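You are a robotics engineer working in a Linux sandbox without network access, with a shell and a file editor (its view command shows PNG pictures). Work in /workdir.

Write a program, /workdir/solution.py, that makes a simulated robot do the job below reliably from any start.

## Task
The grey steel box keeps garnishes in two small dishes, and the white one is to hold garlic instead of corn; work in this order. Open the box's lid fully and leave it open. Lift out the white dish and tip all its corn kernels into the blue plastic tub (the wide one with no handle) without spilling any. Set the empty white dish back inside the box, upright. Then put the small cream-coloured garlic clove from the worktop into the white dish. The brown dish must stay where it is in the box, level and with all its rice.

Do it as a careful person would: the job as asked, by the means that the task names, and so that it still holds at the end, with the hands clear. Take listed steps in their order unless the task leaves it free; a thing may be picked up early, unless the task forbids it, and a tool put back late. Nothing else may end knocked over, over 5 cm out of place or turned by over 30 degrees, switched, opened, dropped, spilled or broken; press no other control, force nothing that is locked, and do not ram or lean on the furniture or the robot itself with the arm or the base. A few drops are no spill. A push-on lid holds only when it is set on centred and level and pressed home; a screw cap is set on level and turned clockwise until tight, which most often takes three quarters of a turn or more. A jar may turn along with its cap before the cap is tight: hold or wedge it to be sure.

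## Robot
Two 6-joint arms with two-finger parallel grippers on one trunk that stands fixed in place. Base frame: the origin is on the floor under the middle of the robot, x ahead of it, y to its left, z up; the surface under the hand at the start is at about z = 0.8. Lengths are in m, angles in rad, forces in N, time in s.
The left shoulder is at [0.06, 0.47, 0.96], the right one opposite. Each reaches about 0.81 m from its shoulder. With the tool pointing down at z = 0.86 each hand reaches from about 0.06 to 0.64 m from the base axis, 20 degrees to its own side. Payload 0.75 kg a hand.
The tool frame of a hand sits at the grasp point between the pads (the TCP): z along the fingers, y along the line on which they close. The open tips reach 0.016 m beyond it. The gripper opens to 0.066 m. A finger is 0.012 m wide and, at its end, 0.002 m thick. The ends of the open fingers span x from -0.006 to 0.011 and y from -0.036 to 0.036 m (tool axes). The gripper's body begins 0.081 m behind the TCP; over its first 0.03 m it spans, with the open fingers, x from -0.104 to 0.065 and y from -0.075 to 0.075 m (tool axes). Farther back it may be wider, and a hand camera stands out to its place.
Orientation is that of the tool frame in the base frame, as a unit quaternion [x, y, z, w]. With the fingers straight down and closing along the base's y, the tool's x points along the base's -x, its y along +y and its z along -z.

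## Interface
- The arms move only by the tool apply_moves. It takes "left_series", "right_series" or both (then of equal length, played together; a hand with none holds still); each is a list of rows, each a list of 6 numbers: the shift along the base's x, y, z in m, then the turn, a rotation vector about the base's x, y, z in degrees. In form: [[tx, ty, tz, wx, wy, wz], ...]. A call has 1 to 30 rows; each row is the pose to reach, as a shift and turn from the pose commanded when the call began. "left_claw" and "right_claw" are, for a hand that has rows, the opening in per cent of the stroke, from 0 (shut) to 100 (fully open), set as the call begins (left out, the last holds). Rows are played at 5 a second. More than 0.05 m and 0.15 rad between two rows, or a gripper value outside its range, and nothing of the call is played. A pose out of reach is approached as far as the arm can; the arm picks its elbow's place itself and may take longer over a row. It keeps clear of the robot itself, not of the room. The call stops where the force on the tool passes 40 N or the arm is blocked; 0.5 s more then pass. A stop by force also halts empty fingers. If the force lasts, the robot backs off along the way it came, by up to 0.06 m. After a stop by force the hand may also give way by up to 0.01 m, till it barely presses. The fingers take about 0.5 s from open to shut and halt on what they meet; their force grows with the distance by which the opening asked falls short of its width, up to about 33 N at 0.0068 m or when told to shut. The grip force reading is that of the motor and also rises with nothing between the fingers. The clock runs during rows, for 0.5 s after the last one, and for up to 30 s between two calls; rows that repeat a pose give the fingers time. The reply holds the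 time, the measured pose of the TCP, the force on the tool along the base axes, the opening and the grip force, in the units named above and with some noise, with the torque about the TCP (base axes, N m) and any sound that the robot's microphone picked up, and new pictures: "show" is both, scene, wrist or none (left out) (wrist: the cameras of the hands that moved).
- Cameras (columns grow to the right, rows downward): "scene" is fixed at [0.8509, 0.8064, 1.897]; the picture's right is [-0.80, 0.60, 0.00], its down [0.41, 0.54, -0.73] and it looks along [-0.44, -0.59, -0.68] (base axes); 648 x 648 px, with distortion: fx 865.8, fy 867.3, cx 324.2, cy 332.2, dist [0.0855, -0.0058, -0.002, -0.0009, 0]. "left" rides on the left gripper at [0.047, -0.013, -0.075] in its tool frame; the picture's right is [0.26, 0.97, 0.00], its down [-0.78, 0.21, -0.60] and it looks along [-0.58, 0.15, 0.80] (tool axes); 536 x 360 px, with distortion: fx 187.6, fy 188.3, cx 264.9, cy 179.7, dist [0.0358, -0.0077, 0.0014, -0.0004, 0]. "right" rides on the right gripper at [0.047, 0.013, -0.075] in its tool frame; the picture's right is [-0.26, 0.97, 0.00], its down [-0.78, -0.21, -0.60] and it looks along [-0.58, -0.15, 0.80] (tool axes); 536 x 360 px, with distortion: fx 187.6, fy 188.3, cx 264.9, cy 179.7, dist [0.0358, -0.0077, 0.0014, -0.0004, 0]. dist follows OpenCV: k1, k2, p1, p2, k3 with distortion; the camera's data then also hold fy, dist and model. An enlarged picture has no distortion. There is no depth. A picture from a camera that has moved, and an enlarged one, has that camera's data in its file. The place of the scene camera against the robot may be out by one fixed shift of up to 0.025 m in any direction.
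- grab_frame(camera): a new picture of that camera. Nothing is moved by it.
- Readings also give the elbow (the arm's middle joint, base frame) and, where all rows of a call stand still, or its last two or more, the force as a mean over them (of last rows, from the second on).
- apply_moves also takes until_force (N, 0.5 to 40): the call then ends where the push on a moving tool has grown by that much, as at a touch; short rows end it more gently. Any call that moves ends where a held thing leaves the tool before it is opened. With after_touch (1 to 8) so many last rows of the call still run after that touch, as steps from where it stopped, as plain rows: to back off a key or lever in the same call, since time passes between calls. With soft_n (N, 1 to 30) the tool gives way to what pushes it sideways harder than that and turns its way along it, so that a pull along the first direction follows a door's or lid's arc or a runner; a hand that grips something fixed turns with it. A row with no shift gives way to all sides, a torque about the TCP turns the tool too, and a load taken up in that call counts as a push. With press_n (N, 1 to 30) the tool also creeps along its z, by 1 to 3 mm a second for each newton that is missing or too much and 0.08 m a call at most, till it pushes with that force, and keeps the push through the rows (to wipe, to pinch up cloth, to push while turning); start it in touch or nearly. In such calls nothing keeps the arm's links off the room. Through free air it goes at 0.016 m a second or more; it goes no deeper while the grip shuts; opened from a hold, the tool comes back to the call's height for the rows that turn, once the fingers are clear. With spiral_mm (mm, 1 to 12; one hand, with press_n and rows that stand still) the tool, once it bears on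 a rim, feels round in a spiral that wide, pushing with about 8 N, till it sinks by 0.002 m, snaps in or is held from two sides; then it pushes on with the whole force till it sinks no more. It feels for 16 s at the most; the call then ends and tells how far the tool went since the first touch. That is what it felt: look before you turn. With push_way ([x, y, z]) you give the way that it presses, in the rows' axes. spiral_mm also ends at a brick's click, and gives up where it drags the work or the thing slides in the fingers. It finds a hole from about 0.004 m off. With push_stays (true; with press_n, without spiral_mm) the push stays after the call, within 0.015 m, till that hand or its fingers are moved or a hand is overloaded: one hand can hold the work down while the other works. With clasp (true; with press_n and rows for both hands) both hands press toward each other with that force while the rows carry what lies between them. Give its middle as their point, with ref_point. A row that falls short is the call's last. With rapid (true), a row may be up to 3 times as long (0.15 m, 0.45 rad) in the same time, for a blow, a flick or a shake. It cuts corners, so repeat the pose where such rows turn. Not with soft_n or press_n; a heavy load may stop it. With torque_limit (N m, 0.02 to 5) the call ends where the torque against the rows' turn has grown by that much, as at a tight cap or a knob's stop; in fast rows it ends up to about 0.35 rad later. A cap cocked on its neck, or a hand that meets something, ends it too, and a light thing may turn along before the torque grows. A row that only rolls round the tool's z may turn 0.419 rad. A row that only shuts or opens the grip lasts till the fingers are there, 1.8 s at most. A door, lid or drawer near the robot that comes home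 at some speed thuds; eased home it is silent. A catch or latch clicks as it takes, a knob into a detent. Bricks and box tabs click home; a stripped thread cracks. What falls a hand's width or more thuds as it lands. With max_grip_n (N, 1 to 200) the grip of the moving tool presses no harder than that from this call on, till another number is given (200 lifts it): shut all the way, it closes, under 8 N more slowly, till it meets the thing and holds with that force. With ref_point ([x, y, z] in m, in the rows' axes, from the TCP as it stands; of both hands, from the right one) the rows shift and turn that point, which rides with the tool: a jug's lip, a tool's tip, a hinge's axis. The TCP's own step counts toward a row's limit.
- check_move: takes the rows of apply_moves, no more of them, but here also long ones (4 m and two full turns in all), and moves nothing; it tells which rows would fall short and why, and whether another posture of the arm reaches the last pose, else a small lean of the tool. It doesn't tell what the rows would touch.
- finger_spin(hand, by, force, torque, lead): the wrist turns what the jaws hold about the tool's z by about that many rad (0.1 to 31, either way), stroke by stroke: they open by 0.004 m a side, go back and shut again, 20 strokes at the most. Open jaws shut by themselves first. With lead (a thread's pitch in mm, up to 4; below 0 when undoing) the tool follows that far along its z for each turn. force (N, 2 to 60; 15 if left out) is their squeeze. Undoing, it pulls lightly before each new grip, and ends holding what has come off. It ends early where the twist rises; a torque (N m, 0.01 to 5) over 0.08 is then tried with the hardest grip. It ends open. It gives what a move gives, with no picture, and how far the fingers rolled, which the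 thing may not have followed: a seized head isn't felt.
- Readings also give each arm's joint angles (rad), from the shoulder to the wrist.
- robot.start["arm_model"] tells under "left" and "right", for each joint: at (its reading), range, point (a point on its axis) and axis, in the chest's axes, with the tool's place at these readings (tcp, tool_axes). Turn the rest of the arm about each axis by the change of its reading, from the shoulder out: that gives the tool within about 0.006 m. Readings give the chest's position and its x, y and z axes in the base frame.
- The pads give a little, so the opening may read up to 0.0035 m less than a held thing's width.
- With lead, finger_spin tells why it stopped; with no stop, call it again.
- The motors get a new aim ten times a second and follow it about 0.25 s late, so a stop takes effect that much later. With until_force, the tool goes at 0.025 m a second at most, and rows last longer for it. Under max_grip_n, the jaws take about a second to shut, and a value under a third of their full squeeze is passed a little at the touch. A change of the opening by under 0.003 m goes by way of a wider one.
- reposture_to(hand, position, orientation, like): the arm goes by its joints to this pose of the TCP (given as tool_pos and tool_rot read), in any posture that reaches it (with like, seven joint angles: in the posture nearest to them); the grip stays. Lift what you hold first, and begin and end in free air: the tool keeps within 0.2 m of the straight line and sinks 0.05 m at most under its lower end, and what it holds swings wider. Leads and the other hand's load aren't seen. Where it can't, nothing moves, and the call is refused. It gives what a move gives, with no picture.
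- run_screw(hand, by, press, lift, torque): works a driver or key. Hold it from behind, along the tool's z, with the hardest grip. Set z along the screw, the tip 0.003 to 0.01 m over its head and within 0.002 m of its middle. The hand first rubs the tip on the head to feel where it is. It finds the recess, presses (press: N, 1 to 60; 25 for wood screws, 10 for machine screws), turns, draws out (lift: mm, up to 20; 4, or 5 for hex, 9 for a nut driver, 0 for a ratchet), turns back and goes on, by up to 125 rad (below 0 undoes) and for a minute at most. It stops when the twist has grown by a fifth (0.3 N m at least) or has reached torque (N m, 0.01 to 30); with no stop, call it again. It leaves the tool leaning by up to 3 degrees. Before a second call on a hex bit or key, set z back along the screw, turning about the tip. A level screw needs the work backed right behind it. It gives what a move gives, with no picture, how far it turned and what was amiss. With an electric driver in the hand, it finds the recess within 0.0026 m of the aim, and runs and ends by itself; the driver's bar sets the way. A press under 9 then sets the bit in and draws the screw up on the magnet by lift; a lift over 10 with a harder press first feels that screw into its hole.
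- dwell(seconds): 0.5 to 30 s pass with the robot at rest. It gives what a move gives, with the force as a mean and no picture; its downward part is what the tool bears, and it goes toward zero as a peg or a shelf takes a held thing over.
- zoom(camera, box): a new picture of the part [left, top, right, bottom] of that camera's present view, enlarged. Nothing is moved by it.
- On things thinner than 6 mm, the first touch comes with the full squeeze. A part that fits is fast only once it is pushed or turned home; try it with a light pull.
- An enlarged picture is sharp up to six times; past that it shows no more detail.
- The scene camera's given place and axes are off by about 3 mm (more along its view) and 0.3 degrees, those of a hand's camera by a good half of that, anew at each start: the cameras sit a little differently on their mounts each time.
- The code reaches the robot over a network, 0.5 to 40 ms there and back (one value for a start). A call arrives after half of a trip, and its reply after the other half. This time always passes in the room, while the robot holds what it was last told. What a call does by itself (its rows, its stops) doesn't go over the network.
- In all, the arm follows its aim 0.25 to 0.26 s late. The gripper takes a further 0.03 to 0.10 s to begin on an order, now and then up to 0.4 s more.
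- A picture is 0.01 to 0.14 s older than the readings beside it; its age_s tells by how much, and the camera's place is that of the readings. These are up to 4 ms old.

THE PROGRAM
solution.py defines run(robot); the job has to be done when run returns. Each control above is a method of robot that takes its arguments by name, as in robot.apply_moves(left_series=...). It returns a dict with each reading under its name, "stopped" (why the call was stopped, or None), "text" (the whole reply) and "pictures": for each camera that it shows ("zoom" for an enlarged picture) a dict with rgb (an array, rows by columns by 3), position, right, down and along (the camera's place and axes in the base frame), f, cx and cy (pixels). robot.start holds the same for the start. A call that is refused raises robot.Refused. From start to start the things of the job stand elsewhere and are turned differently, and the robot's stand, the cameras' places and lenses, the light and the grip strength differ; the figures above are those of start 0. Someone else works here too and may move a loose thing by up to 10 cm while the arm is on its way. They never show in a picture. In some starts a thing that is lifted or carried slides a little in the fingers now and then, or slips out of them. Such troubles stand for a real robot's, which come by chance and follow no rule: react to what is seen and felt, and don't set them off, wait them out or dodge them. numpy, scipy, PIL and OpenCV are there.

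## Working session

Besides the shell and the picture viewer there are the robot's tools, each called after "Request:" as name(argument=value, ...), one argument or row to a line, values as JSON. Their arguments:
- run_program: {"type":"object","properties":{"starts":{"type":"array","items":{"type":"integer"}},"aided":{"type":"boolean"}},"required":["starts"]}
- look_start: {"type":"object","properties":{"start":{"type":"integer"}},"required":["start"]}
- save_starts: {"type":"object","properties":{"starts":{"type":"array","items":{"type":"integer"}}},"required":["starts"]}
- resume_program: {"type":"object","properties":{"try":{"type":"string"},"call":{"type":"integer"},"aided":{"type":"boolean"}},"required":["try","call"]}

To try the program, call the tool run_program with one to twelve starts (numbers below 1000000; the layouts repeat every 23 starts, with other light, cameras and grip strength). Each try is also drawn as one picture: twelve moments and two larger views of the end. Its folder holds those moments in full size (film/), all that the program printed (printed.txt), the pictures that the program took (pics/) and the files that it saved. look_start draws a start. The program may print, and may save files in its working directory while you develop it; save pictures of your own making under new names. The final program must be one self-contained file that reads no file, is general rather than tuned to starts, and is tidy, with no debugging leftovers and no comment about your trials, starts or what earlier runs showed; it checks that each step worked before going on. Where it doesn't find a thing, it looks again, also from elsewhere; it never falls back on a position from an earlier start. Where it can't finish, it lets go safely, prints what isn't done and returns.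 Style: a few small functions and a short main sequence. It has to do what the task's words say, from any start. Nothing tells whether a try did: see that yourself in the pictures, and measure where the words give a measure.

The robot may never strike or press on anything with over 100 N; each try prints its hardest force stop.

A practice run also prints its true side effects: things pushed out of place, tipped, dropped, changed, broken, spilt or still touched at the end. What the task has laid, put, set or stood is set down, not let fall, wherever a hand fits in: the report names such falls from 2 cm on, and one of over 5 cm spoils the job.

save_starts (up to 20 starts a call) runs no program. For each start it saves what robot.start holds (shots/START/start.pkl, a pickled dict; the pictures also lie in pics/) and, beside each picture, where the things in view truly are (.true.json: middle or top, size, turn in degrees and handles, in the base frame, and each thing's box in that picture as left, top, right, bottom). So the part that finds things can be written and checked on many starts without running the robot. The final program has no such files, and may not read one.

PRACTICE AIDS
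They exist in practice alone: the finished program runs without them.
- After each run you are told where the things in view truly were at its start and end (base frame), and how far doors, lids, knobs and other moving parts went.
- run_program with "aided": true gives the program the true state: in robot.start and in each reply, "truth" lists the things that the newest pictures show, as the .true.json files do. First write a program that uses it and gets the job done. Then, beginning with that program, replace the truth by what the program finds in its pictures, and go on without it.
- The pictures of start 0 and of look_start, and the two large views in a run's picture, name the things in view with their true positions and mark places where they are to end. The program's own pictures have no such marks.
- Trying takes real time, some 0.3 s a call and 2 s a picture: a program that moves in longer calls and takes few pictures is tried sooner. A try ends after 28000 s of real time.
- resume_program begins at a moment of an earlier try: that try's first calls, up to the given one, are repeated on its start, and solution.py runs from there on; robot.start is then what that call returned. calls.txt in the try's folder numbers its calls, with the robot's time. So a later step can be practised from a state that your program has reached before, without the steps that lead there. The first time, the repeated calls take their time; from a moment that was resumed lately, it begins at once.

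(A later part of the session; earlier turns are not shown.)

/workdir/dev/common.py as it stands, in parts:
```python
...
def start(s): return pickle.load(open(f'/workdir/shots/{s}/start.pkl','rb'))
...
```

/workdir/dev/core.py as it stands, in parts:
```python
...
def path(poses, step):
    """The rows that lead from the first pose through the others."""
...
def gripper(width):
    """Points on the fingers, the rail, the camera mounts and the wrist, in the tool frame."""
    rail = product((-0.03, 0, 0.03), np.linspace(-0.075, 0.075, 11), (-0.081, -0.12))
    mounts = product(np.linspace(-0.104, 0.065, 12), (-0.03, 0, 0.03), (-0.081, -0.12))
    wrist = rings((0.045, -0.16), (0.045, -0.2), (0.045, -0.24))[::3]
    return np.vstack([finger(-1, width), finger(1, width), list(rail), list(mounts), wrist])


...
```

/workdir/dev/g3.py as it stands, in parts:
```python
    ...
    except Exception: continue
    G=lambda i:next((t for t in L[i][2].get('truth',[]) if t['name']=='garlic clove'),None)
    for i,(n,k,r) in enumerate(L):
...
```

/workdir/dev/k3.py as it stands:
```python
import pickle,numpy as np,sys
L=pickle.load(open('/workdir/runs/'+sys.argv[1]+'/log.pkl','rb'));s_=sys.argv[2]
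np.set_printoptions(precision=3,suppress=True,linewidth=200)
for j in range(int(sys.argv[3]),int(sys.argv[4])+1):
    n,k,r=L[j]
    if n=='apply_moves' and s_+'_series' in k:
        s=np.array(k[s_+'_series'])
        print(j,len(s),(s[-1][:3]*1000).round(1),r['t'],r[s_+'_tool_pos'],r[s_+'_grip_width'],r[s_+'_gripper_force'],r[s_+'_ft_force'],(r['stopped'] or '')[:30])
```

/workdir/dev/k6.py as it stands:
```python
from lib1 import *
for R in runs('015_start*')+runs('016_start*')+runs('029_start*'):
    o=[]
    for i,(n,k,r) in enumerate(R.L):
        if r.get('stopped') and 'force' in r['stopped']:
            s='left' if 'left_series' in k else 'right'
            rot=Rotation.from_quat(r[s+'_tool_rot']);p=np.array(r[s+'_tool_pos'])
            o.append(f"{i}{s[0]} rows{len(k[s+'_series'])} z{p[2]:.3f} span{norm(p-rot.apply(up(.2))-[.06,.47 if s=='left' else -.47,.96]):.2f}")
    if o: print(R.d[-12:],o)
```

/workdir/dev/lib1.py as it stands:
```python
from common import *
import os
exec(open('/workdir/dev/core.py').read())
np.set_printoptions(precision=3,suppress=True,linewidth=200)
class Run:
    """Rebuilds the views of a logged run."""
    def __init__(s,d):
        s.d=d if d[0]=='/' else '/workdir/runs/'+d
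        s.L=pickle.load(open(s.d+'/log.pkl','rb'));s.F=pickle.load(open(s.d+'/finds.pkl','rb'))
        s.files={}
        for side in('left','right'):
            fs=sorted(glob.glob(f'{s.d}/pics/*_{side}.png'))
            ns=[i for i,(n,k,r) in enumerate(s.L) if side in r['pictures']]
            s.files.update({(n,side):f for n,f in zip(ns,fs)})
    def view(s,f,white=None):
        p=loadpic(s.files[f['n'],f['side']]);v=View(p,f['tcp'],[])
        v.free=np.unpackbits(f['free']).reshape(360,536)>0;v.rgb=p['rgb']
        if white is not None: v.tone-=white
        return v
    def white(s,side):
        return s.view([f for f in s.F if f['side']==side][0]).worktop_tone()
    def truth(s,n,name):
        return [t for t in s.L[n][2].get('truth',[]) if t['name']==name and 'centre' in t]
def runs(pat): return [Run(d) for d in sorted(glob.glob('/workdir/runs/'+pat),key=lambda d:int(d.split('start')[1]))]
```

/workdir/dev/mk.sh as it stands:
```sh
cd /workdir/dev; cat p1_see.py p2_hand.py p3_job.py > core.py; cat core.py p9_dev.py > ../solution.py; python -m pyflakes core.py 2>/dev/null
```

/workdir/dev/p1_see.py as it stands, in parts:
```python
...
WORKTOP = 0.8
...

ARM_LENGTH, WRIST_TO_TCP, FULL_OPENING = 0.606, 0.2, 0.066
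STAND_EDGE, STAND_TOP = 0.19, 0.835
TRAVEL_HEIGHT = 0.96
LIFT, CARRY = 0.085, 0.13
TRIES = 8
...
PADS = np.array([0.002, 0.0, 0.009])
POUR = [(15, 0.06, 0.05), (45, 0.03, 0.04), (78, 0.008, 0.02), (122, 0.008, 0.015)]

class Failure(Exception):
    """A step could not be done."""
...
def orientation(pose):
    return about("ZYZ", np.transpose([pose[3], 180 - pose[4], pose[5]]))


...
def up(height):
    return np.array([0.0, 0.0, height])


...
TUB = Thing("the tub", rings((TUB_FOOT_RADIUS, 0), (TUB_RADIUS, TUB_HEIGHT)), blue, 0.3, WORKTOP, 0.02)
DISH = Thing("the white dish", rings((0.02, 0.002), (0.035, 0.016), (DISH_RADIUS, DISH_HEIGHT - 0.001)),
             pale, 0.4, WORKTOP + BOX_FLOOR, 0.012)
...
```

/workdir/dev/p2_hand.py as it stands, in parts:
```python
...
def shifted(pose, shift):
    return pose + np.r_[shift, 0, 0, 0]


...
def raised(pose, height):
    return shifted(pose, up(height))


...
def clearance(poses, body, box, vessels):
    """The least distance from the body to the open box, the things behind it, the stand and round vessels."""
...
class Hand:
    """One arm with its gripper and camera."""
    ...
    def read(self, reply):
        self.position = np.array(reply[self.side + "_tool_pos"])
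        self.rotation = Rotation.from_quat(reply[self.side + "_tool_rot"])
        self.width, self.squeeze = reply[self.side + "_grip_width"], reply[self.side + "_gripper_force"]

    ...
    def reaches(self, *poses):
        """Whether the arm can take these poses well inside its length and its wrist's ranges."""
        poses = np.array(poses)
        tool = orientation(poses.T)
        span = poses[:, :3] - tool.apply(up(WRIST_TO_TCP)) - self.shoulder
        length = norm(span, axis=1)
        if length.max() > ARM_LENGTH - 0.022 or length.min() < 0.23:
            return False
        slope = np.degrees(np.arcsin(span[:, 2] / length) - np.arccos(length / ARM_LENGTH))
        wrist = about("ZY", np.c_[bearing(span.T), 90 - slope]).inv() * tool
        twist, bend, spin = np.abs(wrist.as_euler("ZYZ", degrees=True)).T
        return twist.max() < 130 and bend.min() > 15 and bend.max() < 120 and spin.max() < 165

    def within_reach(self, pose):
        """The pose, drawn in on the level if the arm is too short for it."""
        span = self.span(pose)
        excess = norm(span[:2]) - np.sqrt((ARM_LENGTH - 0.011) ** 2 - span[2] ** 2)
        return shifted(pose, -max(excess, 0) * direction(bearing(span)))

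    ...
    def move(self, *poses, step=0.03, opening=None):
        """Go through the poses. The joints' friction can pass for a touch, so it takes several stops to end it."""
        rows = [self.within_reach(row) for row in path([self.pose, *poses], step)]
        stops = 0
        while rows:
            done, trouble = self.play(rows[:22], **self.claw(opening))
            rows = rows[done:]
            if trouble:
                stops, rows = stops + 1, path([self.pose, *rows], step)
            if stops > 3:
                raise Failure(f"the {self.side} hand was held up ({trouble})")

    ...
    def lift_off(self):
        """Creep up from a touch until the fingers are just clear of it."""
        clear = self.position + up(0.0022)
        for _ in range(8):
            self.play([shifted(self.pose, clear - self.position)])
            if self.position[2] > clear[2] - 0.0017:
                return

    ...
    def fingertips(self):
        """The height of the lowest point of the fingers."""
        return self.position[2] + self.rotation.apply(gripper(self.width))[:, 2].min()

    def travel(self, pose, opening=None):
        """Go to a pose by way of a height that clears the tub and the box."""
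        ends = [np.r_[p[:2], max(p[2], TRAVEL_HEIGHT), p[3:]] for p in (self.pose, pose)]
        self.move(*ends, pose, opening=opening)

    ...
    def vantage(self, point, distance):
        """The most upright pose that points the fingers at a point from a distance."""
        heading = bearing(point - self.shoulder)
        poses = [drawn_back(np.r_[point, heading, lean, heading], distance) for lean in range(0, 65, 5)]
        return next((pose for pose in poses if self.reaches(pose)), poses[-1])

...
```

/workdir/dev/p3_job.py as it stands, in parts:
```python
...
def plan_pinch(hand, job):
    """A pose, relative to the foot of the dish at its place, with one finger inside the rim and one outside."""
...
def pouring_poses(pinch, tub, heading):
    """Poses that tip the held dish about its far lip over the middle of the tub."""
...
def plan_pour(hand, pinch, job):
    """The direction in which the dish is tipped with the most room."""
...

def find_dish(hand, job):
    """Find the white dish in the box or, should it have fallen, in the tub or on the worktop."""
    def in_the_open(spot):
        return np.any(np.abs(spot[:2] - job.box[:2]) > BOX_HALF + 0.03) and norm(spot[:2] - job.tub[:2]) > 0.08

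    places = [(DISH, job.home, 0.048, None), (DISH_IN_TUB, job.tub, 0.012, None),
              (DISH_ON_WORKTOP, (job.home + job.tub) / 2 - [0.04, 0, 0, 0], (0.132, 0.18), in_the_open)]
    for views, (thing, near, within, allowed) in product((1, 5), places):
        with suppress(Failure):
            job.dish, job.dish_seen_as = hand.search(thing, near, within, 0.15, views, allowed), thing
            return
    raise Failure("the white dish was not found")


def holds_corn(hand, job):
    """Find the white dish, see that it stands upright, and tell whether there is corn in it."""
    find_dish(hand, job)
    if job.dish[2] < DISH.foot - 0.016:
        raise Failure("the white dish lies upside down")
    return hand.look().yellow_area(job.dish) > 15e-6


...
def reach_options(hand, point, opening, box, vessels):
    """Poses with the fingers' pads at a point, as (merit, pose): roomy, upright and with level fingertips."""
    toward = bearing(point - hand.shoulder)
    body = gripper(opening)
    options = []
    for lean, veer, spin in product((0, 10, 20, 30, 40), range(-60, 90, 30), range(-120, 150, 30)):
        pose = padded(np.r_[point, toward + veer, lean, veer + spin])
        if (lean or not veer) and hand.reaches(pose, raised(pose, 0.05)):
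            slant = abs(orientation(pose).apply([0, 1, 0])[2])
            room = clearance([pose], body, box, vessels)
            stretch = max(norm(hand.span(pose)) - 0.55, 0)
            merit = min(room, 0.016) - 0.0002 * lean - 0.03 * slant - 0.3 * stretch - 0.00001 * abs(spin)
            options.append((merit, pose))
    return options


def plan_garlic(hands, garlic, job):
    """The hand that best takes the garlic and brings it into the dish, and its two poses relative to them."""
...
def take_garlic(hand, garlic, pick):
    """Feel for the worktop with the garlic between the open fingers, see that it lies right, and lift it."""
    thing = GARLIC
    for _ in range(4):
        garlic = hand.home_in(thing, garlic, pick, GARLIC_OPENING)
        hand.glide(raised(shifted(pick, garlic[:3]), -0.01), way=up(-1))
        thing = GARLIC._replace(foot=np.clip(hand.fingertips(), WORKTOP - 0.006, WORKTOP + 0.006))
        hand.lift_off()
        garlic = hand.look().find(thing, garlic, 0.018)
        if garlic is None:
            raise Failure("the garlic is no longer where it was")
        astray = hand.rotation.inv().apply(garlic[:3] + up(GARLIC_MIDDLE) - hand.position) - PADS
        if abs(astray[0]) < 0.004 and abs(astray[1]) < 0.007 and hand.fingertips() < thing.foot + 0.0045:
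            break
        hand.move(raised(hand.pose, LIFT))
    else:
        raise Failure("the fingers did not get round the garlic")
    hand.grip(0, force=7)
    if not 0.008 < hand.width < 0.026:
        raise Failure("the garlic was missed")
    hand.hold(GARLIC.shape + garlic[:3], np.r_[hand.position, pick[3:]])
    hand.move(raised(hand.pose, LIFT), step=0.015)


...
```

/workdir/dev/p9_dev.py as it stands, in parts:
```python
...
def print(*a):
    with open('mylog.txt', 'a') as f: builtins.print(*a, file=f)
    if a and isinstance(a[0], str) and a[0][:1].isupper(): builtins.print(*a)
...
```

```bash
cd /workdir/dev; python - <<'E'
import pickle,glob,numpy as np,sys
sys.path.insert(0,'.')
from core import *
for d in sorted(glob.glob('/workdir/runs/016_start*')+glob.glob('/workdir/runs/029_start*')+glob.glob('/workdir/runs/035_start*')):
    L=pickle.load(open(d+'/log.pkl','rb'));o=[]
    for i,(n,k,r) in enumerate(L):
        if n=='apply_moves' and k.get('max_grip_n',99)<=10:
            s='left' if 'left_series' in k else 'right'
            zs=[(L[j][2][s+'_tool_pos'][2]+Rotation.from_quat(L[j][2][s+'_tool_rot']).apply(gripper(.04))[:,2].min()) for j in range(i-10,i) if s+'_tool_pos' in L[j][2]]
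            o.append('%s%.1f'%(s[0],(min(zs)-.8)*1e3))
    print(d[-3:],*o,end=' | ')
E
echo; cut -c1-220 ../runs/035_start125/mylog.txt | grep -B8 -A2 "was missed"; cut -c1-220 ../runs/035_start131/mylog.txt | grep -B9 -A3 "did not get down"
```

```text
100 | 101 l2.5 | 102 r2.0 | 103 l1.7 | 104 r0.2 | 105 r0.6 | 106 r-1.2 | 107 r-0.1 | 108 r0.6 | 109 l-0.1 | 110 r-0.1 | 111 l1.0 | 112 l-1.2 | 113 | 114 l0.6 l0.1 | 115 r-1.2 | 116 r-1.0 | 117 r-2.5 | 118 r2.2 | 119 r1.4 | 120 l-1.8 | 121 r-1.8 r-1.9 | 122 r4.7 | 123 r-0.2 | 124 r-0.4 | 125 r0.2 r0.1 | 126 l1.7 | 127 r0.1 r-2.0 r-3.1 r-6.1 r-6.5 r-3.1 | 128 l-2.2 l-2.1 | 129 r-1.1 | 130 r0.2 | 131 r-0.1 | 132 l-0.3 | 136 r1.7 | 137 l-0.2 | 145 r4.8 r4.9 | 
129 r glide [0.2482 0.0876 0.8719] err [-0.4  0.1 -0.8] w 0.0399 [[0,-2,-6 0,1,2 0,0,-12]]
  see 130 r the garlic [ 0.2461  0.0867  0.8059 -3.1799] vs truth [-6.9  6.7  5.9] [0.0, 0.38, 0.04]
133 r glide [0.2481 0.0871 0.8499] err [ 0.5  3.3 36.6] w 0.0399 [[-1,-2,-12 0,2,14 1,0,6]]
  see 134 r the garlic [ 0.2462  0.0882  0.8059 -5.0271] vs truth [-6.8  8.2  5.9] [0.0, 0.38, 0.04]
144 r glide [0.2482 0.0887 0.8119] err [-0.3  0.4 10.4] w 0.0401 [[0,0,-20 -1,-2,-1 0,0,9 0,0,-6 0,1,7 0,1,1 -1,-1,-4 0,0,3 0,0,3 0,0,-3]]
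145 r lift_off 1 [0.4 1.1 4.3]
  see 146 r the garlic [ 0.2453  0.0861  0.8054 -5.5258] vs truth [-7.7  6.1  5.4] [0.0, 0.36, 0.03]
147 r grip 0 w 0.0002 moved [0.7 1.2 6.2]
Trouble: the garlic was missed
148 l t206 to [0.3  0.38 1.1 ] [-20.   0.   0.] err [ 0.6 -3.3  7.3] F [ 2. -1. -0.] w 0.0661  
150 r t212 to [ 0.3  -0.38  1.1 ] [20.  0.  0.] err [ 1.1 -0.2 -0.6] F [ 6.  3. -0.] w 0.0002  
yellow 2053
best the white dish 7.7 [ -0.04    0.006   0.033 -70.186  21.     27.814]
38 l t73 to [ 0.3786 -0.0243  0.9181] [-70.  21.  28.] err [-1.4  2.4  6.2] F [ 3. -4.  7.] w 0.0213  
  see 39 l the white dish [ 0.4293 -0.0527  0.8061  0.3835] vs truth [ 1.3 14.3  2.1] [0.0, -0.18, -0.97]
47 l glide [ 0.3831 -0.0302  0.8858] err [ 0.7 -1.8  2.8] w 0.0213 [[-1,-1,0 -1,1,-1 -2,3,-6 1,0,0 1,0,1 1,-1,2 1,-2,2 -2,3,-4]]
  see 48 l the white dish [ 0.4307 -0.0527  0.8059 -1.465 ] vs truth [ 2.7 14.3  1.9] [0.0, -0.21, -1.03]
54 l glide [ 0.3872 -0.0376  0.865 ] err [-1.   3.3 -5.3] w 0.0213 [[-1,-1,3 1,-2,1 1,-1,2 0,0,0 0,1,-2 -1,3,-5]]
  see 55 l the white dish [ 0.4323 -0.053   0.8073 -3.0504] vs truth [ 4.3 14.   3.3] [0.0, -0.28, -1.08]
62 l glide [ 0.3922 -0.0473  0.8403] err [ 1.9 -3.1  5.8] w 0.0213 [[0,0,1 0,0,0 -1,0,-1 1,-1,1 1,-1,3 2,-2,3 -3,2,-6]]
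Trouble: the fingers did not get down to the dish
63 l t96 to [0.3  0.38 1.1 ] [-20.   0.   0.] err [2.4 0.8 2.8] F [12. -5.  6.] w 0.0213  
64 r t97 to [ 0.3  -0.38  1.1 ] [20.  0.  0.] err [-0.2 -1.2  2.1] F [1. 0. 1.] w 0.0251  
65 l t99 to [0.4  0.22 1.11] [-36.   0. -36.] err [-0.7  4.1  2. ] F [-16.  12. -14.] w 0.0213  
```

```bash
cd /workdir/dev; cut -c1-220 ../runs/035_start125/mylog.txt | sed -n '/best the garlic/,/was missed/p' | head -24; python k3.py 035_start125 right 122 147; cut -c1-220 ../runs/035_start145/mylog.txt | sed -n '/best the garlic/,/was missed/p' | grep -v "  see"| head -34
```

```text
best the garlic 38.0 ['right', array([ 0.002,  0.   ,  0.016, 72.042,  0.   , 60.   ]), array([  -0.002,    0.001,    0.022,   43.829,    0.   , -120.   ])]
100 l t158 to [0.3  0.38 1.1 ] [-20.   0.   0.] err [ 3.4 -5.8  6.4] F [12. -6.  6.] w 0.0661  
101 r t162 to [0.2284 0.0494 0.9629] [72.  5. 72.] err [-0.6 -4.3 -2.2] F [ -7. -25.  -5.] w 0.025  
102 r grip 0.066 w 0.0659 moved [-0.4  0.4  0.1]
  see 103 r the garlic [ 0.2463  0.088   0.8    -0.5761] vs truth [-6.7  8.   0. ] [0.0, 0.36, 0.06]
104 r t166 to [0.2483 0.0885 0.901 ] [72.  0. 60.] err [ -7.  -14.   -0.2] F [-3. -8.  2.] w 0.04  
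  see 105 r the garlic [ 0.2478  0.0871  0.8    -1.3105] vs truth [-5.2  7.1 -0. ] [0.0, 0.38, 0.05]
108 r glide [0.2498 0.0875 0.866 ] err [ -0.2  -2.2 -10.5] w 0.04 [[0,0,-4 1,1,-7 0,-2,-14]]
  see 109 r the garlic [0.2475 0.0864 0.8    0.1266] vs truth [-5.5  6.4 -0. ] [0.0, 0.39, 0.05]
112 r glide [0.2494 0.0868 0.844 ] err [ 0.9  0.5 26.8] w 0.04 [[0,-2,3 1,0,6 -1,2,2]]
  see 113 r the garlic [ 0.2482  0.087   0.8001 -3.2493] vs truth [-4.8  7.   0.1] [0.0, 0.39, 0.07]
121 r glide [0.2501 0.0874 0.8061] err [ 1.2  3.2 24.6] w 0.0399 [[0,-1,-8 0,-1,-1 1,-1,2 1,1,6 0,-1,-5 1,1,5 1,1,1 -1,1,5]]
122 r lift_off 1 [0.3 1.2 5.5]
  see 123 r the garlic [ 0.2455  0.0859  0.8057 -4.057 ] vs truth [-7.5  5.9  5.7] [0.0, 0.37, 0.02]
124 r t182 to [0.2521 0.0963 0.9264] [72.  0. 60.] err [ -9.3 -29.2 -27.7] F [-0. -3. -8.] w 0.0399  
125 r t184 to [0.2475 0.0864 0.9067] [72.  0. 60.] err [ -2.7 -12.9   2.6] F [2. 2. 5.] w 0.0399  
  see 126 r the garlic [ 0.2462  0.0872  0.8059 -4.4691] vs truth [-6.8  7.2  5.9] [0.0, 0.36, 0.04]
129 r glide [0.2482 0.0876 0.8719] err [-0.4  0.1 -0.8] w 0.0399 [[0,-2,-6 0,1,2 0,0,-12]]
  see 130 r the garlic [ 0.2461  0.0867  0.8059 -3.1799] vs truth [-6.9  6.7  5.9] [0.0, 0.38, 0.04]
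133 r glide [0.2481 0.0871 0.8499] err [ 0.5  3.3 36.6] w 0.0399 [[-1,-2,-12 0,2,14 1,0,6]]
  see 134 r the garlic [ 0.2462  0.0882  0.8059 -5.0271] vs truth [-6.8  8.2  5.9] [0.0, 0.38, 0.04]
144 r glide [0.2482 0.0887 0.8119] err [-0.3  0.4 10.4] w 0.0401 [[0,0,-20 -1,-2,-1 0,0,9 0,0,-6 0,1,7 0,1,1 -1,-1,-4 0,0,3 0,0,3 0,0,-3]]
145 r lift_off 1 [0.4 1.1 4.3]
  see 146 r the garlic [ 0.2453  0.0861  0.8054 -5.5258] vs truth [-7.7  6.1  5.4] [0.0, 0.36, 0.03]
122 1 [0.  0.  2.2] 180.4 [0.2516, 0.0918, 0.8362] 0.0399 0.0 [-10.3, -30.1, -0.8] 
124 3 [ -8.5 -25.1  85. ] 182.4 [0.2428, 0.0671, 0.8987] 0.0399 0.0 [-0.3, -3.1, -7.5] 
125 5 [  0.6   5.4 -19.6] 183.9 [0.2448, 0.0735, 0.9093] 0.0399 0.1 [1.5, 1.7, 4.9] 
127 1 [  3.4  14.1 -11.2] 185.4 [0.2482, 0.0856, 0.8923] 0.0399 0.1 [-7.5, -25.0, -2.5] 
128 1 [ 0.   2.  -6.1] 186.2 [0.2481, 0.0881, 0.8884] 0.0399 0.0 [-4.7, -15.6, 1.2] 
129 1 [ 0.1 -0.5 -4.9] 186.9 [0.2478, 0.0877, 0.8711] 0.0399 0.0 [6.8, 19.6, 1.5] 
131 1 [ 0.3 -0.6 -6.4] 188.3 [0.2469, 0.0848, 0.8526] 0.0399 0.0 [11.6, 34.7, -2.0] 
132 1 [ 1.2  2.3 -2.7] 189.1 [0.248, 0.0887, 0.8641] 0.0399 0.0 [-6.6, -21.0, -3.6] 
133 1 [-0.1  1.6 16.2] 189.9 [0.2486, 0.0904, 0.8865] 0.0399 0.0 [-4.1, -11.9, 1.2] 
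135 1 [ -0.4  -1.7 -12. ] 191.5 [0.2478, 0.0883, 0.8545] 0.0399 0.0 [9.3, 26.6, -3.4] 
136 1 [  0.4   0.4 -12. ] 192.3 [0.2474, 0.0868, 0.8418] 0.0399 0.1 [10.2, 29.1, -2.4] 
137 1 [ 0.8  1.9 -9. ] 193.1 [0.2479, 0.0889, 0.8423] 0.0399 0.0 [-1.0, -4.5, -2.2] 
138 1 [ 0.3 -0.2 -9.1] 194.0 [0.2479, 0.0882, 0.8273] 0.0399 0.1 [9.3, 26.8, -2.6] 
139 1 [ 0.3  0.5 -4.6] 194.8 [0.2481, 0.0893, 0.8294] 0.0399 0.0 [-4.9, -14.3, -3.1] 
140 1 [ 0.1 -0.6 -5.3] 195.5 [0.2485, 0.0901, 0.8249] 0.0399 0.2 [8.4, 23.0, -0.2] 
141 1 [-0.3 -1.4 -3.9] 196.3 [0.2476, 0.0881, 0.8168] 0.0399 0.1 [11.2, 33.3, -0.3] 
142 1 [ 0.6  0.6 -3.5] 197.0 [0.248, 0.0886, 0.8168] 0.0399 0.0 [6.4, 20.1, 1.2] 
143 1 [ 0.2  0.1 -3.5] 197.8 [0.2481, 0.0891, 0.8166] 0.0391 0.0 [5.3, 17.2, 2.0] 
144 1 [-0.3  0.4  8.8] 198.5 [0.2479, 0.0891, 0.8223] 0.0401 0.2 [-6.6, -20.0, -3.8] 
145 1 [0.  0.  2.2] 199.3 [0.2483, 0.0902, 0.8266] 0.0401 0.1 [-7.0, -21.6, -3.2] 
147 10 [0. 0. 0.] 204.8 [0.249, 0.0914, 0.8328] 0.0002 0.1 [-8.2, -24.8, -1.8] 
best the garlic 31.7 ['right', array([-0.001, -0.003,  0.016, 70.996, 30.   ,  0.   ]), array([-0.   , -0.001,  0.022, 81.356, 20.   ,  0.   ])]
97 l t152 to [0.3  0.38 1.1 ] [-20.   0.   0.] err [ 2.2 -0.8  2.3] F [10. -6.  5.] w 0.0659  
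98 r t157 to [0.2544 0.0946 0.9584] [71. 15. 71.] err [-0.8 -3.7 -0.7] F [ -9. -29.  -6.] w 0.0249  
99 r grip 0.066 w 0.0658 moved [0.1 1.9 0.4]
101 r t163 to [0.2656 0.0932 0.8894] [71. 30.  0.] err [-3.  -3.   6.3] F [1. 5. 6.] w 0.04  
109 r glide [0.2655 0.1096 0.8592] err [ 1.2 -0.2  0.3] w 0.04 [[2,-4,-5 0,-1,-2 -1,1,0 -2,0,0 -2,1,-1 1,0,1 1,0,0]]
115 r glide [0.2648 0.1177 0.8404] err [-0.7  0.4  0.9] w 0.04 [[2,0,0 0,-1,-1 -1,0,0 -1,1,0 -1,0,1]]
122 r glide [0.2689 0.1338 0.8061] err [ 0.5  1.6 16.9] w 0.04 [[1,0,0 1,1,2 2,3,4 1,3,5 1,2,5 -4,-8,-16]]
123 r lift_off 1 [-0.1  0.1  1.4]
125 r t182 to [0.2708 0.1419 0.9111] [71. 30.  0.] err [ -1.4  -7.7 -31.1] F [-0. -2. -9.] w 0.04  
126 r t184 to [0.2516 0.0898 0.8939] [71. 30.  0.] err [-0.9 -2.6  7.8] F [1. 5. 7.] w 0.04  
134 r glide [0.2639 0.1081 0.864 ] err [-0.7  0.2  0.8] w 0.04 [[-4,-5,-7 1,1,-1 0,-1,-1 1,1,0 1,0,1 -1,0,-2 -1,0,1]]
140 r glide [0.2639 0.1157 0.8451] err [-1.6 -4.3 -3.8] w 0.04 [[1,1,3 1,1,3 0,1,1 0,0,-2 -1,-4,-5]]
147 r glide [0.2661 0.1291 0.8109] err [-0.3  2.8 15.6] w 0.0397 [[2,-1,1 0,1,-1 1,3,3 1,3,3 0,3,4 -2,-8,-8]]
148 r lift_off 1 [0.2 0.9 1.7]
150 r t202 to [0.2669 0.1401 0.9135] [71. 30.  0.] err [ -2.2  -7.6 -31.4] F [ 0. -3. -9.] w 0.0397  
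151 r t204 to [0.2512 0.089  0.8949] [71. 30.  0.] err [-1.  -1.   7.2] F [1. 4. 7.] w 0.0397  
159 r glide [0.2642 0.107  0.8651] err [ 0.3 -1.5 -1.7] w 0.0397 [[-4,-5,-7 1,2,-1 0,-1,0 1,-1,-1 1,0,1 1,-1,0 0,-2,-2]]
165 r glide [0.264  0.1155 0.8461] err [-0.7 -0.1 -0.7] w 0.0397 [[-1,0,1 -1,0,0 -1,0,-1 0,1,1 -1,0,-1]]
173 r glide [0.2665 0.1287 0.8118] err [ 0.4 -0.1 11.2] w 0.0397 [[2,1,2 1,2,2 1,1,1 1,0,1 0,0,3 1,0,3 -2,0,-10]]
177 r lift_off 4 [-0.3 -0.2  3.9]
179 r grip 0 w 0.0002 moved [-0.2  1.6  2. ]
Trouble: the garlic was missed
best the garlic 30.5 ['right', array([-0.001, -0.003,  0.016, 71.883, 30.   ,  0.   ]), array([-0.   , -0.001,  0.022, 81.354, 20.   ,  0.   ])]
188 l t251 to [0.3  0.38 1.1 ] [-20.   0.   0.] err [2.1 3.1 0.9] F [10. -5.  5.] w 0.0659  
189 r t256 to [0.2474 0.103  0.9545] [72. 20. 72.] err [ 1.2 -7.8  0. ] F [ -7. -25.  -4.] w 0.0002  
190 r grip 0.066 w 0.0659 moved [-0.3  1.7  0.2]
192 r t262 to [0.2615 0.1123 0.8894] [72. 30.  0.] err [-2.1 -4.   6. ] F [1. 5. 6.] w 0.0398  
199 r glide [0.2612 0.1245 0.8592] err [-1.  -1.4 -0.6] w 0.0398 [[3,-1,-1 -2,-4,-6 0,2,1 -1,1,2 -1,1,0 -1,-1,-2]]
206 r glide [0.2629 0.137  0.8403] err [0.3 1.6 1.2] w 0.0398 [[2,-1,-1 1,0,0 0,0,0 0,0,0 -1,-1,-1 0,2,1]]
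212 r glide [0.2666 0.1512 0.8062] err [ 0.9  3.  18.1] w 0.0398 [[1,0,-1 0,0,0 0,1,5 1,3,5 -2,-4,-11]]
213 r lift_off 1 [0.3 1.1 1.6]
215 r t279 to [0.2685 0.1612 0.9128] [72. 30.  0.] err [ -0.9  -7.4 -33.2] F [-1. -4. -9.] w 0.0398  
216 r t281 to [0.2497 0.1066 0.895 ] [72. 30.  0.] err [ 0.7 -1.8  5.8] F [1. 5. 6.] w 0.0398  
```

```bash
cd /workdir/dev; sed -i "s/runs('015_start\*')+runs('016_start\*')+runs('029_start\*')/runs('016_start*')+runs('029_start*')+runs('035_start*')/" k6.py; python k6.py; python - <<'E'
import pickle,glob,numpy as np
for d in sorted(glob.glob('/workdir/runs/035_start12[4-7]')):
    L=pickle.load(open(d+'/log.pkl','rb'));print(L[0][2]['arm_model']['right']['point'][:4],L[0][2]['chest position'])
E
grep -h -A1 "l the garlic \[" ../runs/0{16,29,35}_start*/mylog.txt | grep -B1 "best the garlic" | grep -o "vs truth \[[^]]*\]" | tr '\n' ' ' | sed 's/vs truth//g'
```

```text
029_start113 ['127l rows15 z0.905 span0.57', '128l rows18 z0.875 span0.56', '129l rows20 z0.852 span0.55', '130l rows21 z0.894 span0.56']
029_start114 ['174l rows1 z0.817 span0.29', '177l rows1 z0.817 span0.29', '181l rows1 z0.817 span0.29', '185l rows1 z0.817 span0.29', '189l rows1 z0.817 span0.29', '193l rows1 z0.817 span0.29']
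035_start125 ['88l rows16 z0.942 span0.59']
035_start127 ['63l rows16 z0.952 span0.59', '64l rows17 z0.943 span0.58', '85l rows15 z0.939 span0.59', '86l rows10 z0.947 span0.59', '87l rows10 z0.939 span0.59', '88l rows10 z0.947 span0.59', '140l rows16 z0.947 span0.60', '141l rows11 z0.946 span0.60', '142l rows10 z0.941 span0.59', '143l rows10 z0.943 span0.59', '144l rows13 z0.948 span0.59']
[[0.06, -0.47, -0.0481], [0.06, -0.47, 0.0], [0.06, -0.47, 0.0], [0.1408, -0.3276, 0.2583]] [0.0001, 0.0001, 0.9599]
[[0.06, -0.47, -0.048], [0.06, -0.47, 0.0], [0.06, -0.47, 0.0], [0.1009, -0.4226, 0.2994]] [0.0001, 0.0002, 0.9601]
[[0.06, -0.47, -0.0481], [0.06, -0.47, 0.0], [0.06, -0.47, 0.0], [0.1222, -0.3633, 0.2798]] [-0.0001, -0.0001, 0.96]
[[0.06, -0.47, -0.048], [0.06, -0.47, 0.0], [0.06, -0.47, 0.0], [0.0958, -0.4288, 0.3009]] [0.0001, 0.0001, 0.9601]
 [-13.7 -23.6  -0. ]  [-18.1 -18.1  -0. ]  [-2.5  4.3 -0. ]  [11.7 -3.1 -0. ]  [ 3.1  0.6 -0. ]  [2.8 3.1 2.9]  [10.4  3.8 -0.1]  [ 9.9  1.6 -0. ]  [-4.9 -3.9 -0. ]  [-9.5  6.1  3. ]  [-1.1 26.3 -0. ]  [-13.3 -17.3  -0. ]  [1.2 9.9 0. ]  [ 4.  -2.6 -0.1]  [ 1.2 12.3  2.9]  [-3.3 16.   0. ]  [-10.3  21.6   2.9]  [ 1.2 -7.4 -0. ]  [-6.3 15.6  0. ]  [11.5 -8.7 -0.1]  [ 11.5 -12.2   3. ]  [ 2.4 19.9 -0. ]  [-4.5 -5.8 -0. ]  [16.  21.2 -0. ]  [-18.3  -7.9   0. ]  [-18.6  -8.6   3. ]  [-10.    2.4  -0.1]  [-9.8  1.5 -0. ]  [-13.8 -15.9  -0. ]  [-16.7 -15.8   3. ]  [-15.  -24.1  -0. ]  [-20.6 -18.1  -0. ]  [-22.1 -15.9   2.9]  [-5.1  6.1 -0. ]  [14.5 -5.9  0. ]  [12.6 -2.8  3. ]  [12. -6.  3.]  [12.1 -6.7  3. ]  [ 7.8 -7.   3. ]  [ 8.6 -8.4  3. ]  [ 8.9 -5.2  3. ]  [ 8.7 -4.9  2.9]  [ 3.6  2.7 -0. ]  [-4.8  0.6  3. ]  [-4.1  2.5  3. ]  [ 8.5  7.9 -0. ]  [ 7.8  3.  -0. ]  [11.   6.8  4. ]  [-3.2  4.3  0. ]  [ 0.6 24.3 -0. ]  [ 5.5  3.4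 -0. ]  [-12.    7.9   0. ]  [-11.    3.3  -0. ]  [-12.6   5.8   3. ] 
```

```bash
cd /workdir/dev; cp core.py core_035.py; python - <<'E'
import re
def sub(f,a,b):
    s=open(f).read(); assert s.count(a)==1,(f,a,s.count(a)); open(f,'w').write(s.replace(a,b))
sub('p1_see.py','ARM_LENGTH, WRIST_TO_TCP, FULL_OPENING = 0.606, 0.2, 0.066\n','ARM_LENGTH, WRIST_TO_TCP, FULL_OPENING = 0.606, 0.2, 0.066\nEASY_SPAN, WORKING_SPAN, LONGEST_SPAN = 0.555, 0.584, 0.595\n')
sub('p1_see.py','LIFT, CARRY = 0.085, 0.13','LIFT, CARRY = 0.085, 0.14')
sub('p1_see.py','(15, 0.06, 0.05)','(15, 0.06, 0.08)')
sub('p2_hand.py','length.max() > ARM_LENGTH - 0.022','length.max() > WORKING_SPAN')
sub('p2_hand.py','''    def within_reach(self, pose):
        """The pose, drawn in on the level if the arm is too short for it."""
        span = self.span(pose)
        excess = norm(span[:2]) - np.sqrt((ARM_LENGTH - 0.011) ** 2 - span[2] ** 2)
''','''    def drawn_in(self, pose, length):
        """The pose, shifted on the level so that the arm need not stretch beyond the length."""
        span = self.span(pose)
        excess = norm(span[:2]) - np.sqrt(length ** 2 - span[2] ** 2)
''')
sub('p2_hand.py','self.within_reach(row)','self.drawn_in(row, LONGEST_SPAN)')
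s=open('p2_hand.py').read()
s=re.sub(r'    def lift_off\(self\):.*?(?=    def grip\()','',s,flags=re.S); open('p2_hand.py','w').write(s)
sub('p2_hand.py','''        ends = [np.r_[p[:2], max(p[2], TRAVEL_HEIGHT), p[3:]] for p in (self.pose, pose)]
''','''        ends = [self.drawn_in(raised(p, max(TRAVEL_HEIGHT - p[2], 0)), EASY_SPAN) for p in (self.pose, pose)]
''')
sub('p2_hand.py','''"""The most upright pose that points the fingers at a point from a distance."""''','''"""The most upright pose that points the fingers at a point from a distance, with the arm at ease."""''')
sub('p2_hand.py','''if self.reaches(pose)), poses[-1])''','''if self.reaches(pose) and norm(self.span(pose)) < EASY_SPAN), poses[-1])''')
sub('p3_job.py','''            stretch = max(norm(hand.span(pose)) - 0.55, 0)''','''            stretch = max(norm(hand.span(pose)) + 0.03 - EASY_SPAN, 0)''')
sub('p3_job.py','        hand.lift_off()\n','')
sub('p3_job.py','hand.fingertips() < thing.foot + 0.0045','hand.fingertips() < WORKTOP + 0.007')
sub('p3_job.py','''    """Find the white dish in the box or, should it have fallen, in the tub or on the worktop."""''','''    """Find the white dish upright in the box or, should it have fallen, in the tub or on the worktop."""''')
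sub('p3_job.py','''thing
            return
    raise Failure("the white dish was not found")''','''thing
            if job.dish[2] > DISH.foot - 0.016:
                return
    raise Failure("the white dish was not found standing upright")''')
sub('p3_job.py','''    """Find the white dish, see that it stands upright, and tell whether there is corn in it."""
    find_dish(hand, job)
    if job.dish[2] < DISH.foot - 0.016:
        raise Failure("the white dish lies upside down")
''','''    find_dish(hand, job)
''')
s=open('p9_dev.py').read()
s=re.sub(r'_lift = Hand.lift_off.*?Hand.lift_off = _lo\n','',s,flags=re.S); open('p9_dev.py','w').write(s)
E
sh mk.sh; cat t2.py | head -50; ls ../shots | head -30 | tr '\n' ' '
```

```text
from lib1 import *
import sys,builtins
class Fake:
    def __init__(s,st): s.start=st
out=[]
def print(*a): out.append(a)
for s in range(23):
    T=truth(s);L=Hand(Fake(start(s)),'left');R=Hand(Fake(start(s)),'right')
    g=lambda n:np.r_[T[n]['centre'][:2],.8,0]
    job=SimpleNamespace(pinch_room=.011,box=g('cash box'),tub=g('plastic tub'));job.dish=job.box+[0,.058,.008,0];job.brown_dish=job.box+[0,-.058,.004,0]
    line=f'{s} box{(job.box[:2]*100).round().astype(int)} tub{(job.tub[:2]*100).round().astype(int)}'
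    try:
        o=plan_pinch(L,job);line+=f' | side {bearing(o)%360:.0f} {o[3:].round().astype(int)} room {clearance([shifted(o,job.dish[:3])],gripper(PINCH_OPENING),job.box,[(TUB,job.tub)])*1000:.0f}'
        L.pose=raised(shifted(o,job.dish[:3]),CARRY);L.load=orientation(o).inv().apply(DISH.shape*[1.15,1.15,1]-o[:3])
        h=plan_pour(L,o,job);line+=f' pour {h:.0f} {clearance(pouring_poses(o,job.tub,h),gripper(.004),job.box,[(TUB,job.tub)])*1000:.0f}'
    except Failure as e: line+=str(e)
    builtins.print(line)
0 1 10 11 12 13 14 15 16 17 18 19 2 20 21 22 3 4 5 6 7 8 9 
```

```bash
cd /workdir/dev; cat > t10.py <<'E'
from lib1 import *
import sys,builtins
class Fake:
    def __init__(s,st): s.start=st
for s in range(23):
    T=truth(s);L=Hand(Fake(start(s)),'left');R=Hand(Fake(start(s)),'right')
    g=lambda n:np.r_[T[n]['centre'][:2],.8,0]
    job=SimpleNamespace(pinch_room=.011,box=g('cash box'),tub=g('plastic tub'));job.home=job.dish=job.box+[0,.058,.008,0];job.brown_dish=job.box+[0,-.058,.004,0]
    line=f'{s} box{(job.box[:2]*100).round().astype(int)} tub{(job.tub[:2]*100).round().astype(int)}'
    try:
        o=plan_pinch(L,job);line+=f' {o[3:].round().astype(int)}'
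        L.pose=L.drawn_in(raised(shifted(o,job.dish[:3]),CARRY),LONGEST_SPAN);L.load=orientation(o).inv().apply(DISH.shape*[1.15,1.15,1]-o[:3])
        h=plan_pour(L,o,job);P=pouring_poses(o,job.tub,h);line+=f' pour {h:.0f} {clearance(P,gripper(.004),job.box,[(TUB,job.tub)])*1000:.0f} span {max(norm(L.span(p)) for p in P):.2f}'
        line+=f' vant {L.vantage(job.dish[:3]+up(.03),.15)[4]:.0f} {L.vantage(job.box[:3]+up(.08),.2)[4]:.0f}'
        G=g('garlic clove');hand,pick,drop=plan_garlic((L,R),G,job)
        line+=f' garlic{(G[:2]*100).round().astype(int)} {hand.side[0]} {pick[3:].round().astype(int)} {norm(hand.span(shifted(pick,G[:3]))):.2f} drop {drop[3:].round().astype(int)} {norm(hand.span(shifted(drop,job.dish[:3]))):.2f}'
    except Failure as e: line+=str(e)
    builtins.print(line)
E
python t10.py
```

```text
0 box[ 43 -12] tub[37 18] [-55  18  51] pour 93 31 span 0.51 vant 25 35 garlic[ 29 -10] r [58  0 90] 0.44 drop [48 20  0] 0.48
1 box[ 43 -12] tub[34 24] [-55  18  51] pour 80 31 span 0.46 vant 25 35 garlic[28 -7] r [ 61   0 -90] 0.46 drop [48 20  0] 0.48
2 box[ 48 -12] tub[47 13] [-52  24  54] pour -130 25 span 0.56 vant 30 35 garlic[30 10] r [67 30  0] 0.51 drop [44 20  0] 0.52
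3 box[ 43 -12] tub[40 12] [-55  18  51] pour -140 29 span 0.52 vant 25 35 garlic[30 -5] r [60  0 60] 0.49 drop [48 20  0] 0.48
4 box[43 -7] tub[39 14] [-68  15  38] pour 109 24 span 0.54 vant 20 30 garlic[27  3] r [68 10  0] 0.51 drop [51 20  0] 0.52
5 box[ 43 -12] tub[36 22] [-55  18  51] pour 86 25 span 0.48 vant 25 35 garlic[37  3] l [-84  10   0] 0.51 drop [-55  30   0] 0.55
6 box[ 43 -12] tub[44 14] [-55  18  51] pour -146 24 span 0.54 vant 25 35 garlic[30  8] r [37 30  0] 0.52 drop [48 20  0] 0.48
7 box[43 -7] tub[31 25] [-68  18  38] pour 67 26 span 0.43 vant 20 30 garlic[28 13] r [70 30  0] 0.53 drop [51 20  0] 0.52
8 box[ 43 -12] tub[36 15] [-55  18  51] pour 89 31 span 0.52 vant 25 35 garlic[25  9] r [71 20  0] 0.52 drop [48 20  0] 0.48
9 box[43 -7] tub[37 23] [-67  18  39] pour 90 27 span 0.48 vant 20 30 garlic[28  8] l [-60   0   0] 0.46 drop [-82  20   0] 0.55
10 box[ 43 -17] tub[45 19] [-73  30  25] pour -120 23 span 0.53 vant 30 40 garlic[25  8] r [101  20   0] 0.53 drop [ 44   0 -90] 0.52
11 box[43 -7] tub[40 32] [-67  18  39] pour -121 27 span 0.41 vant 20 30 garlic[32  8] l [-56   0   0] 0.47 drop [-82  20   0] 0.55
12 box[ 43 -17] tub[37 18] [-73  30  25] pour -128 31 span 0.48 vant 30 40 garlic[32  0] r [121  10   0] 0.52 drop [ 44   0 -90] 0.52
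13 box[43 -7] tub[44 16] [-67  18  39] pour -156 24 span 0.52 vant 20 30 garlic[26  0] r [67  0  0] 0.52 drop [51 20  0] 0.52
14 box[ 48 -12] tub[41 25] [-52  24  54] pour -122 36 span 0.46 vant 30 35 garlic[34  1] r [30 10  0] 0.53 drop [44 20  0] 0.52
15 box[ 43 -17] tub[32 19] [-73  30  25] pour 73 32 span 0.49 vant 30 40 garlic[32 -1] r [120  10   0] 0.52 drop [ 44   0 -90] 0.52
16 box[ 43 -12] tub[43 17] [-55  18  51] pour -133 31 span 0.51 vant 25 35 garlic[ 30 -10] r [  -3   20 -150] 0.41 drop [48 20  0] 0.48
17 box[43 -7] tub[33 30] [-67  18  39] pour 72 27 span 0.42 vant 20 30 garlic[33 10] l [-54   0   0] 0.46 drop [-82  20   0] 0.55
18 box[43 -7] tub[34 26] [-67  18  39] pour 77 26 span 0.45 vant 20 30 garlic[28  6] r [68 20  0] 0.50 drop [51 20  0] 0.52
19 box[43 -7] tub[32 28] [-67  18  39] pour 72 27 span 0.43 vant 20 30 garlic[27  6] r [69 20  0] 0.50 drop [51 20  0] 0.52
20 box[43 -2] tub[46 30] [-64  18  42] pour -131 22 span 0.47 vant 10 25 garlic[27  4] l [-64   0 -30] 0.48 drop [-79  20   0] 0.51
21 box[ 48 -12] tub[42 22] [-52  24  54] pour -125 36 span 0.48 vant 30 35 garlic[32  3] r [63 20  0] 0.50 drop [44 20  0] 0.52
22 box[43 -7] tub[37 29] [-67  18  39] pour -126 24 span 0.40 vant 20 30 garlic[26 21] l [ 7 10  0] 0.31 drop [-82  20   0] 0.55
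```

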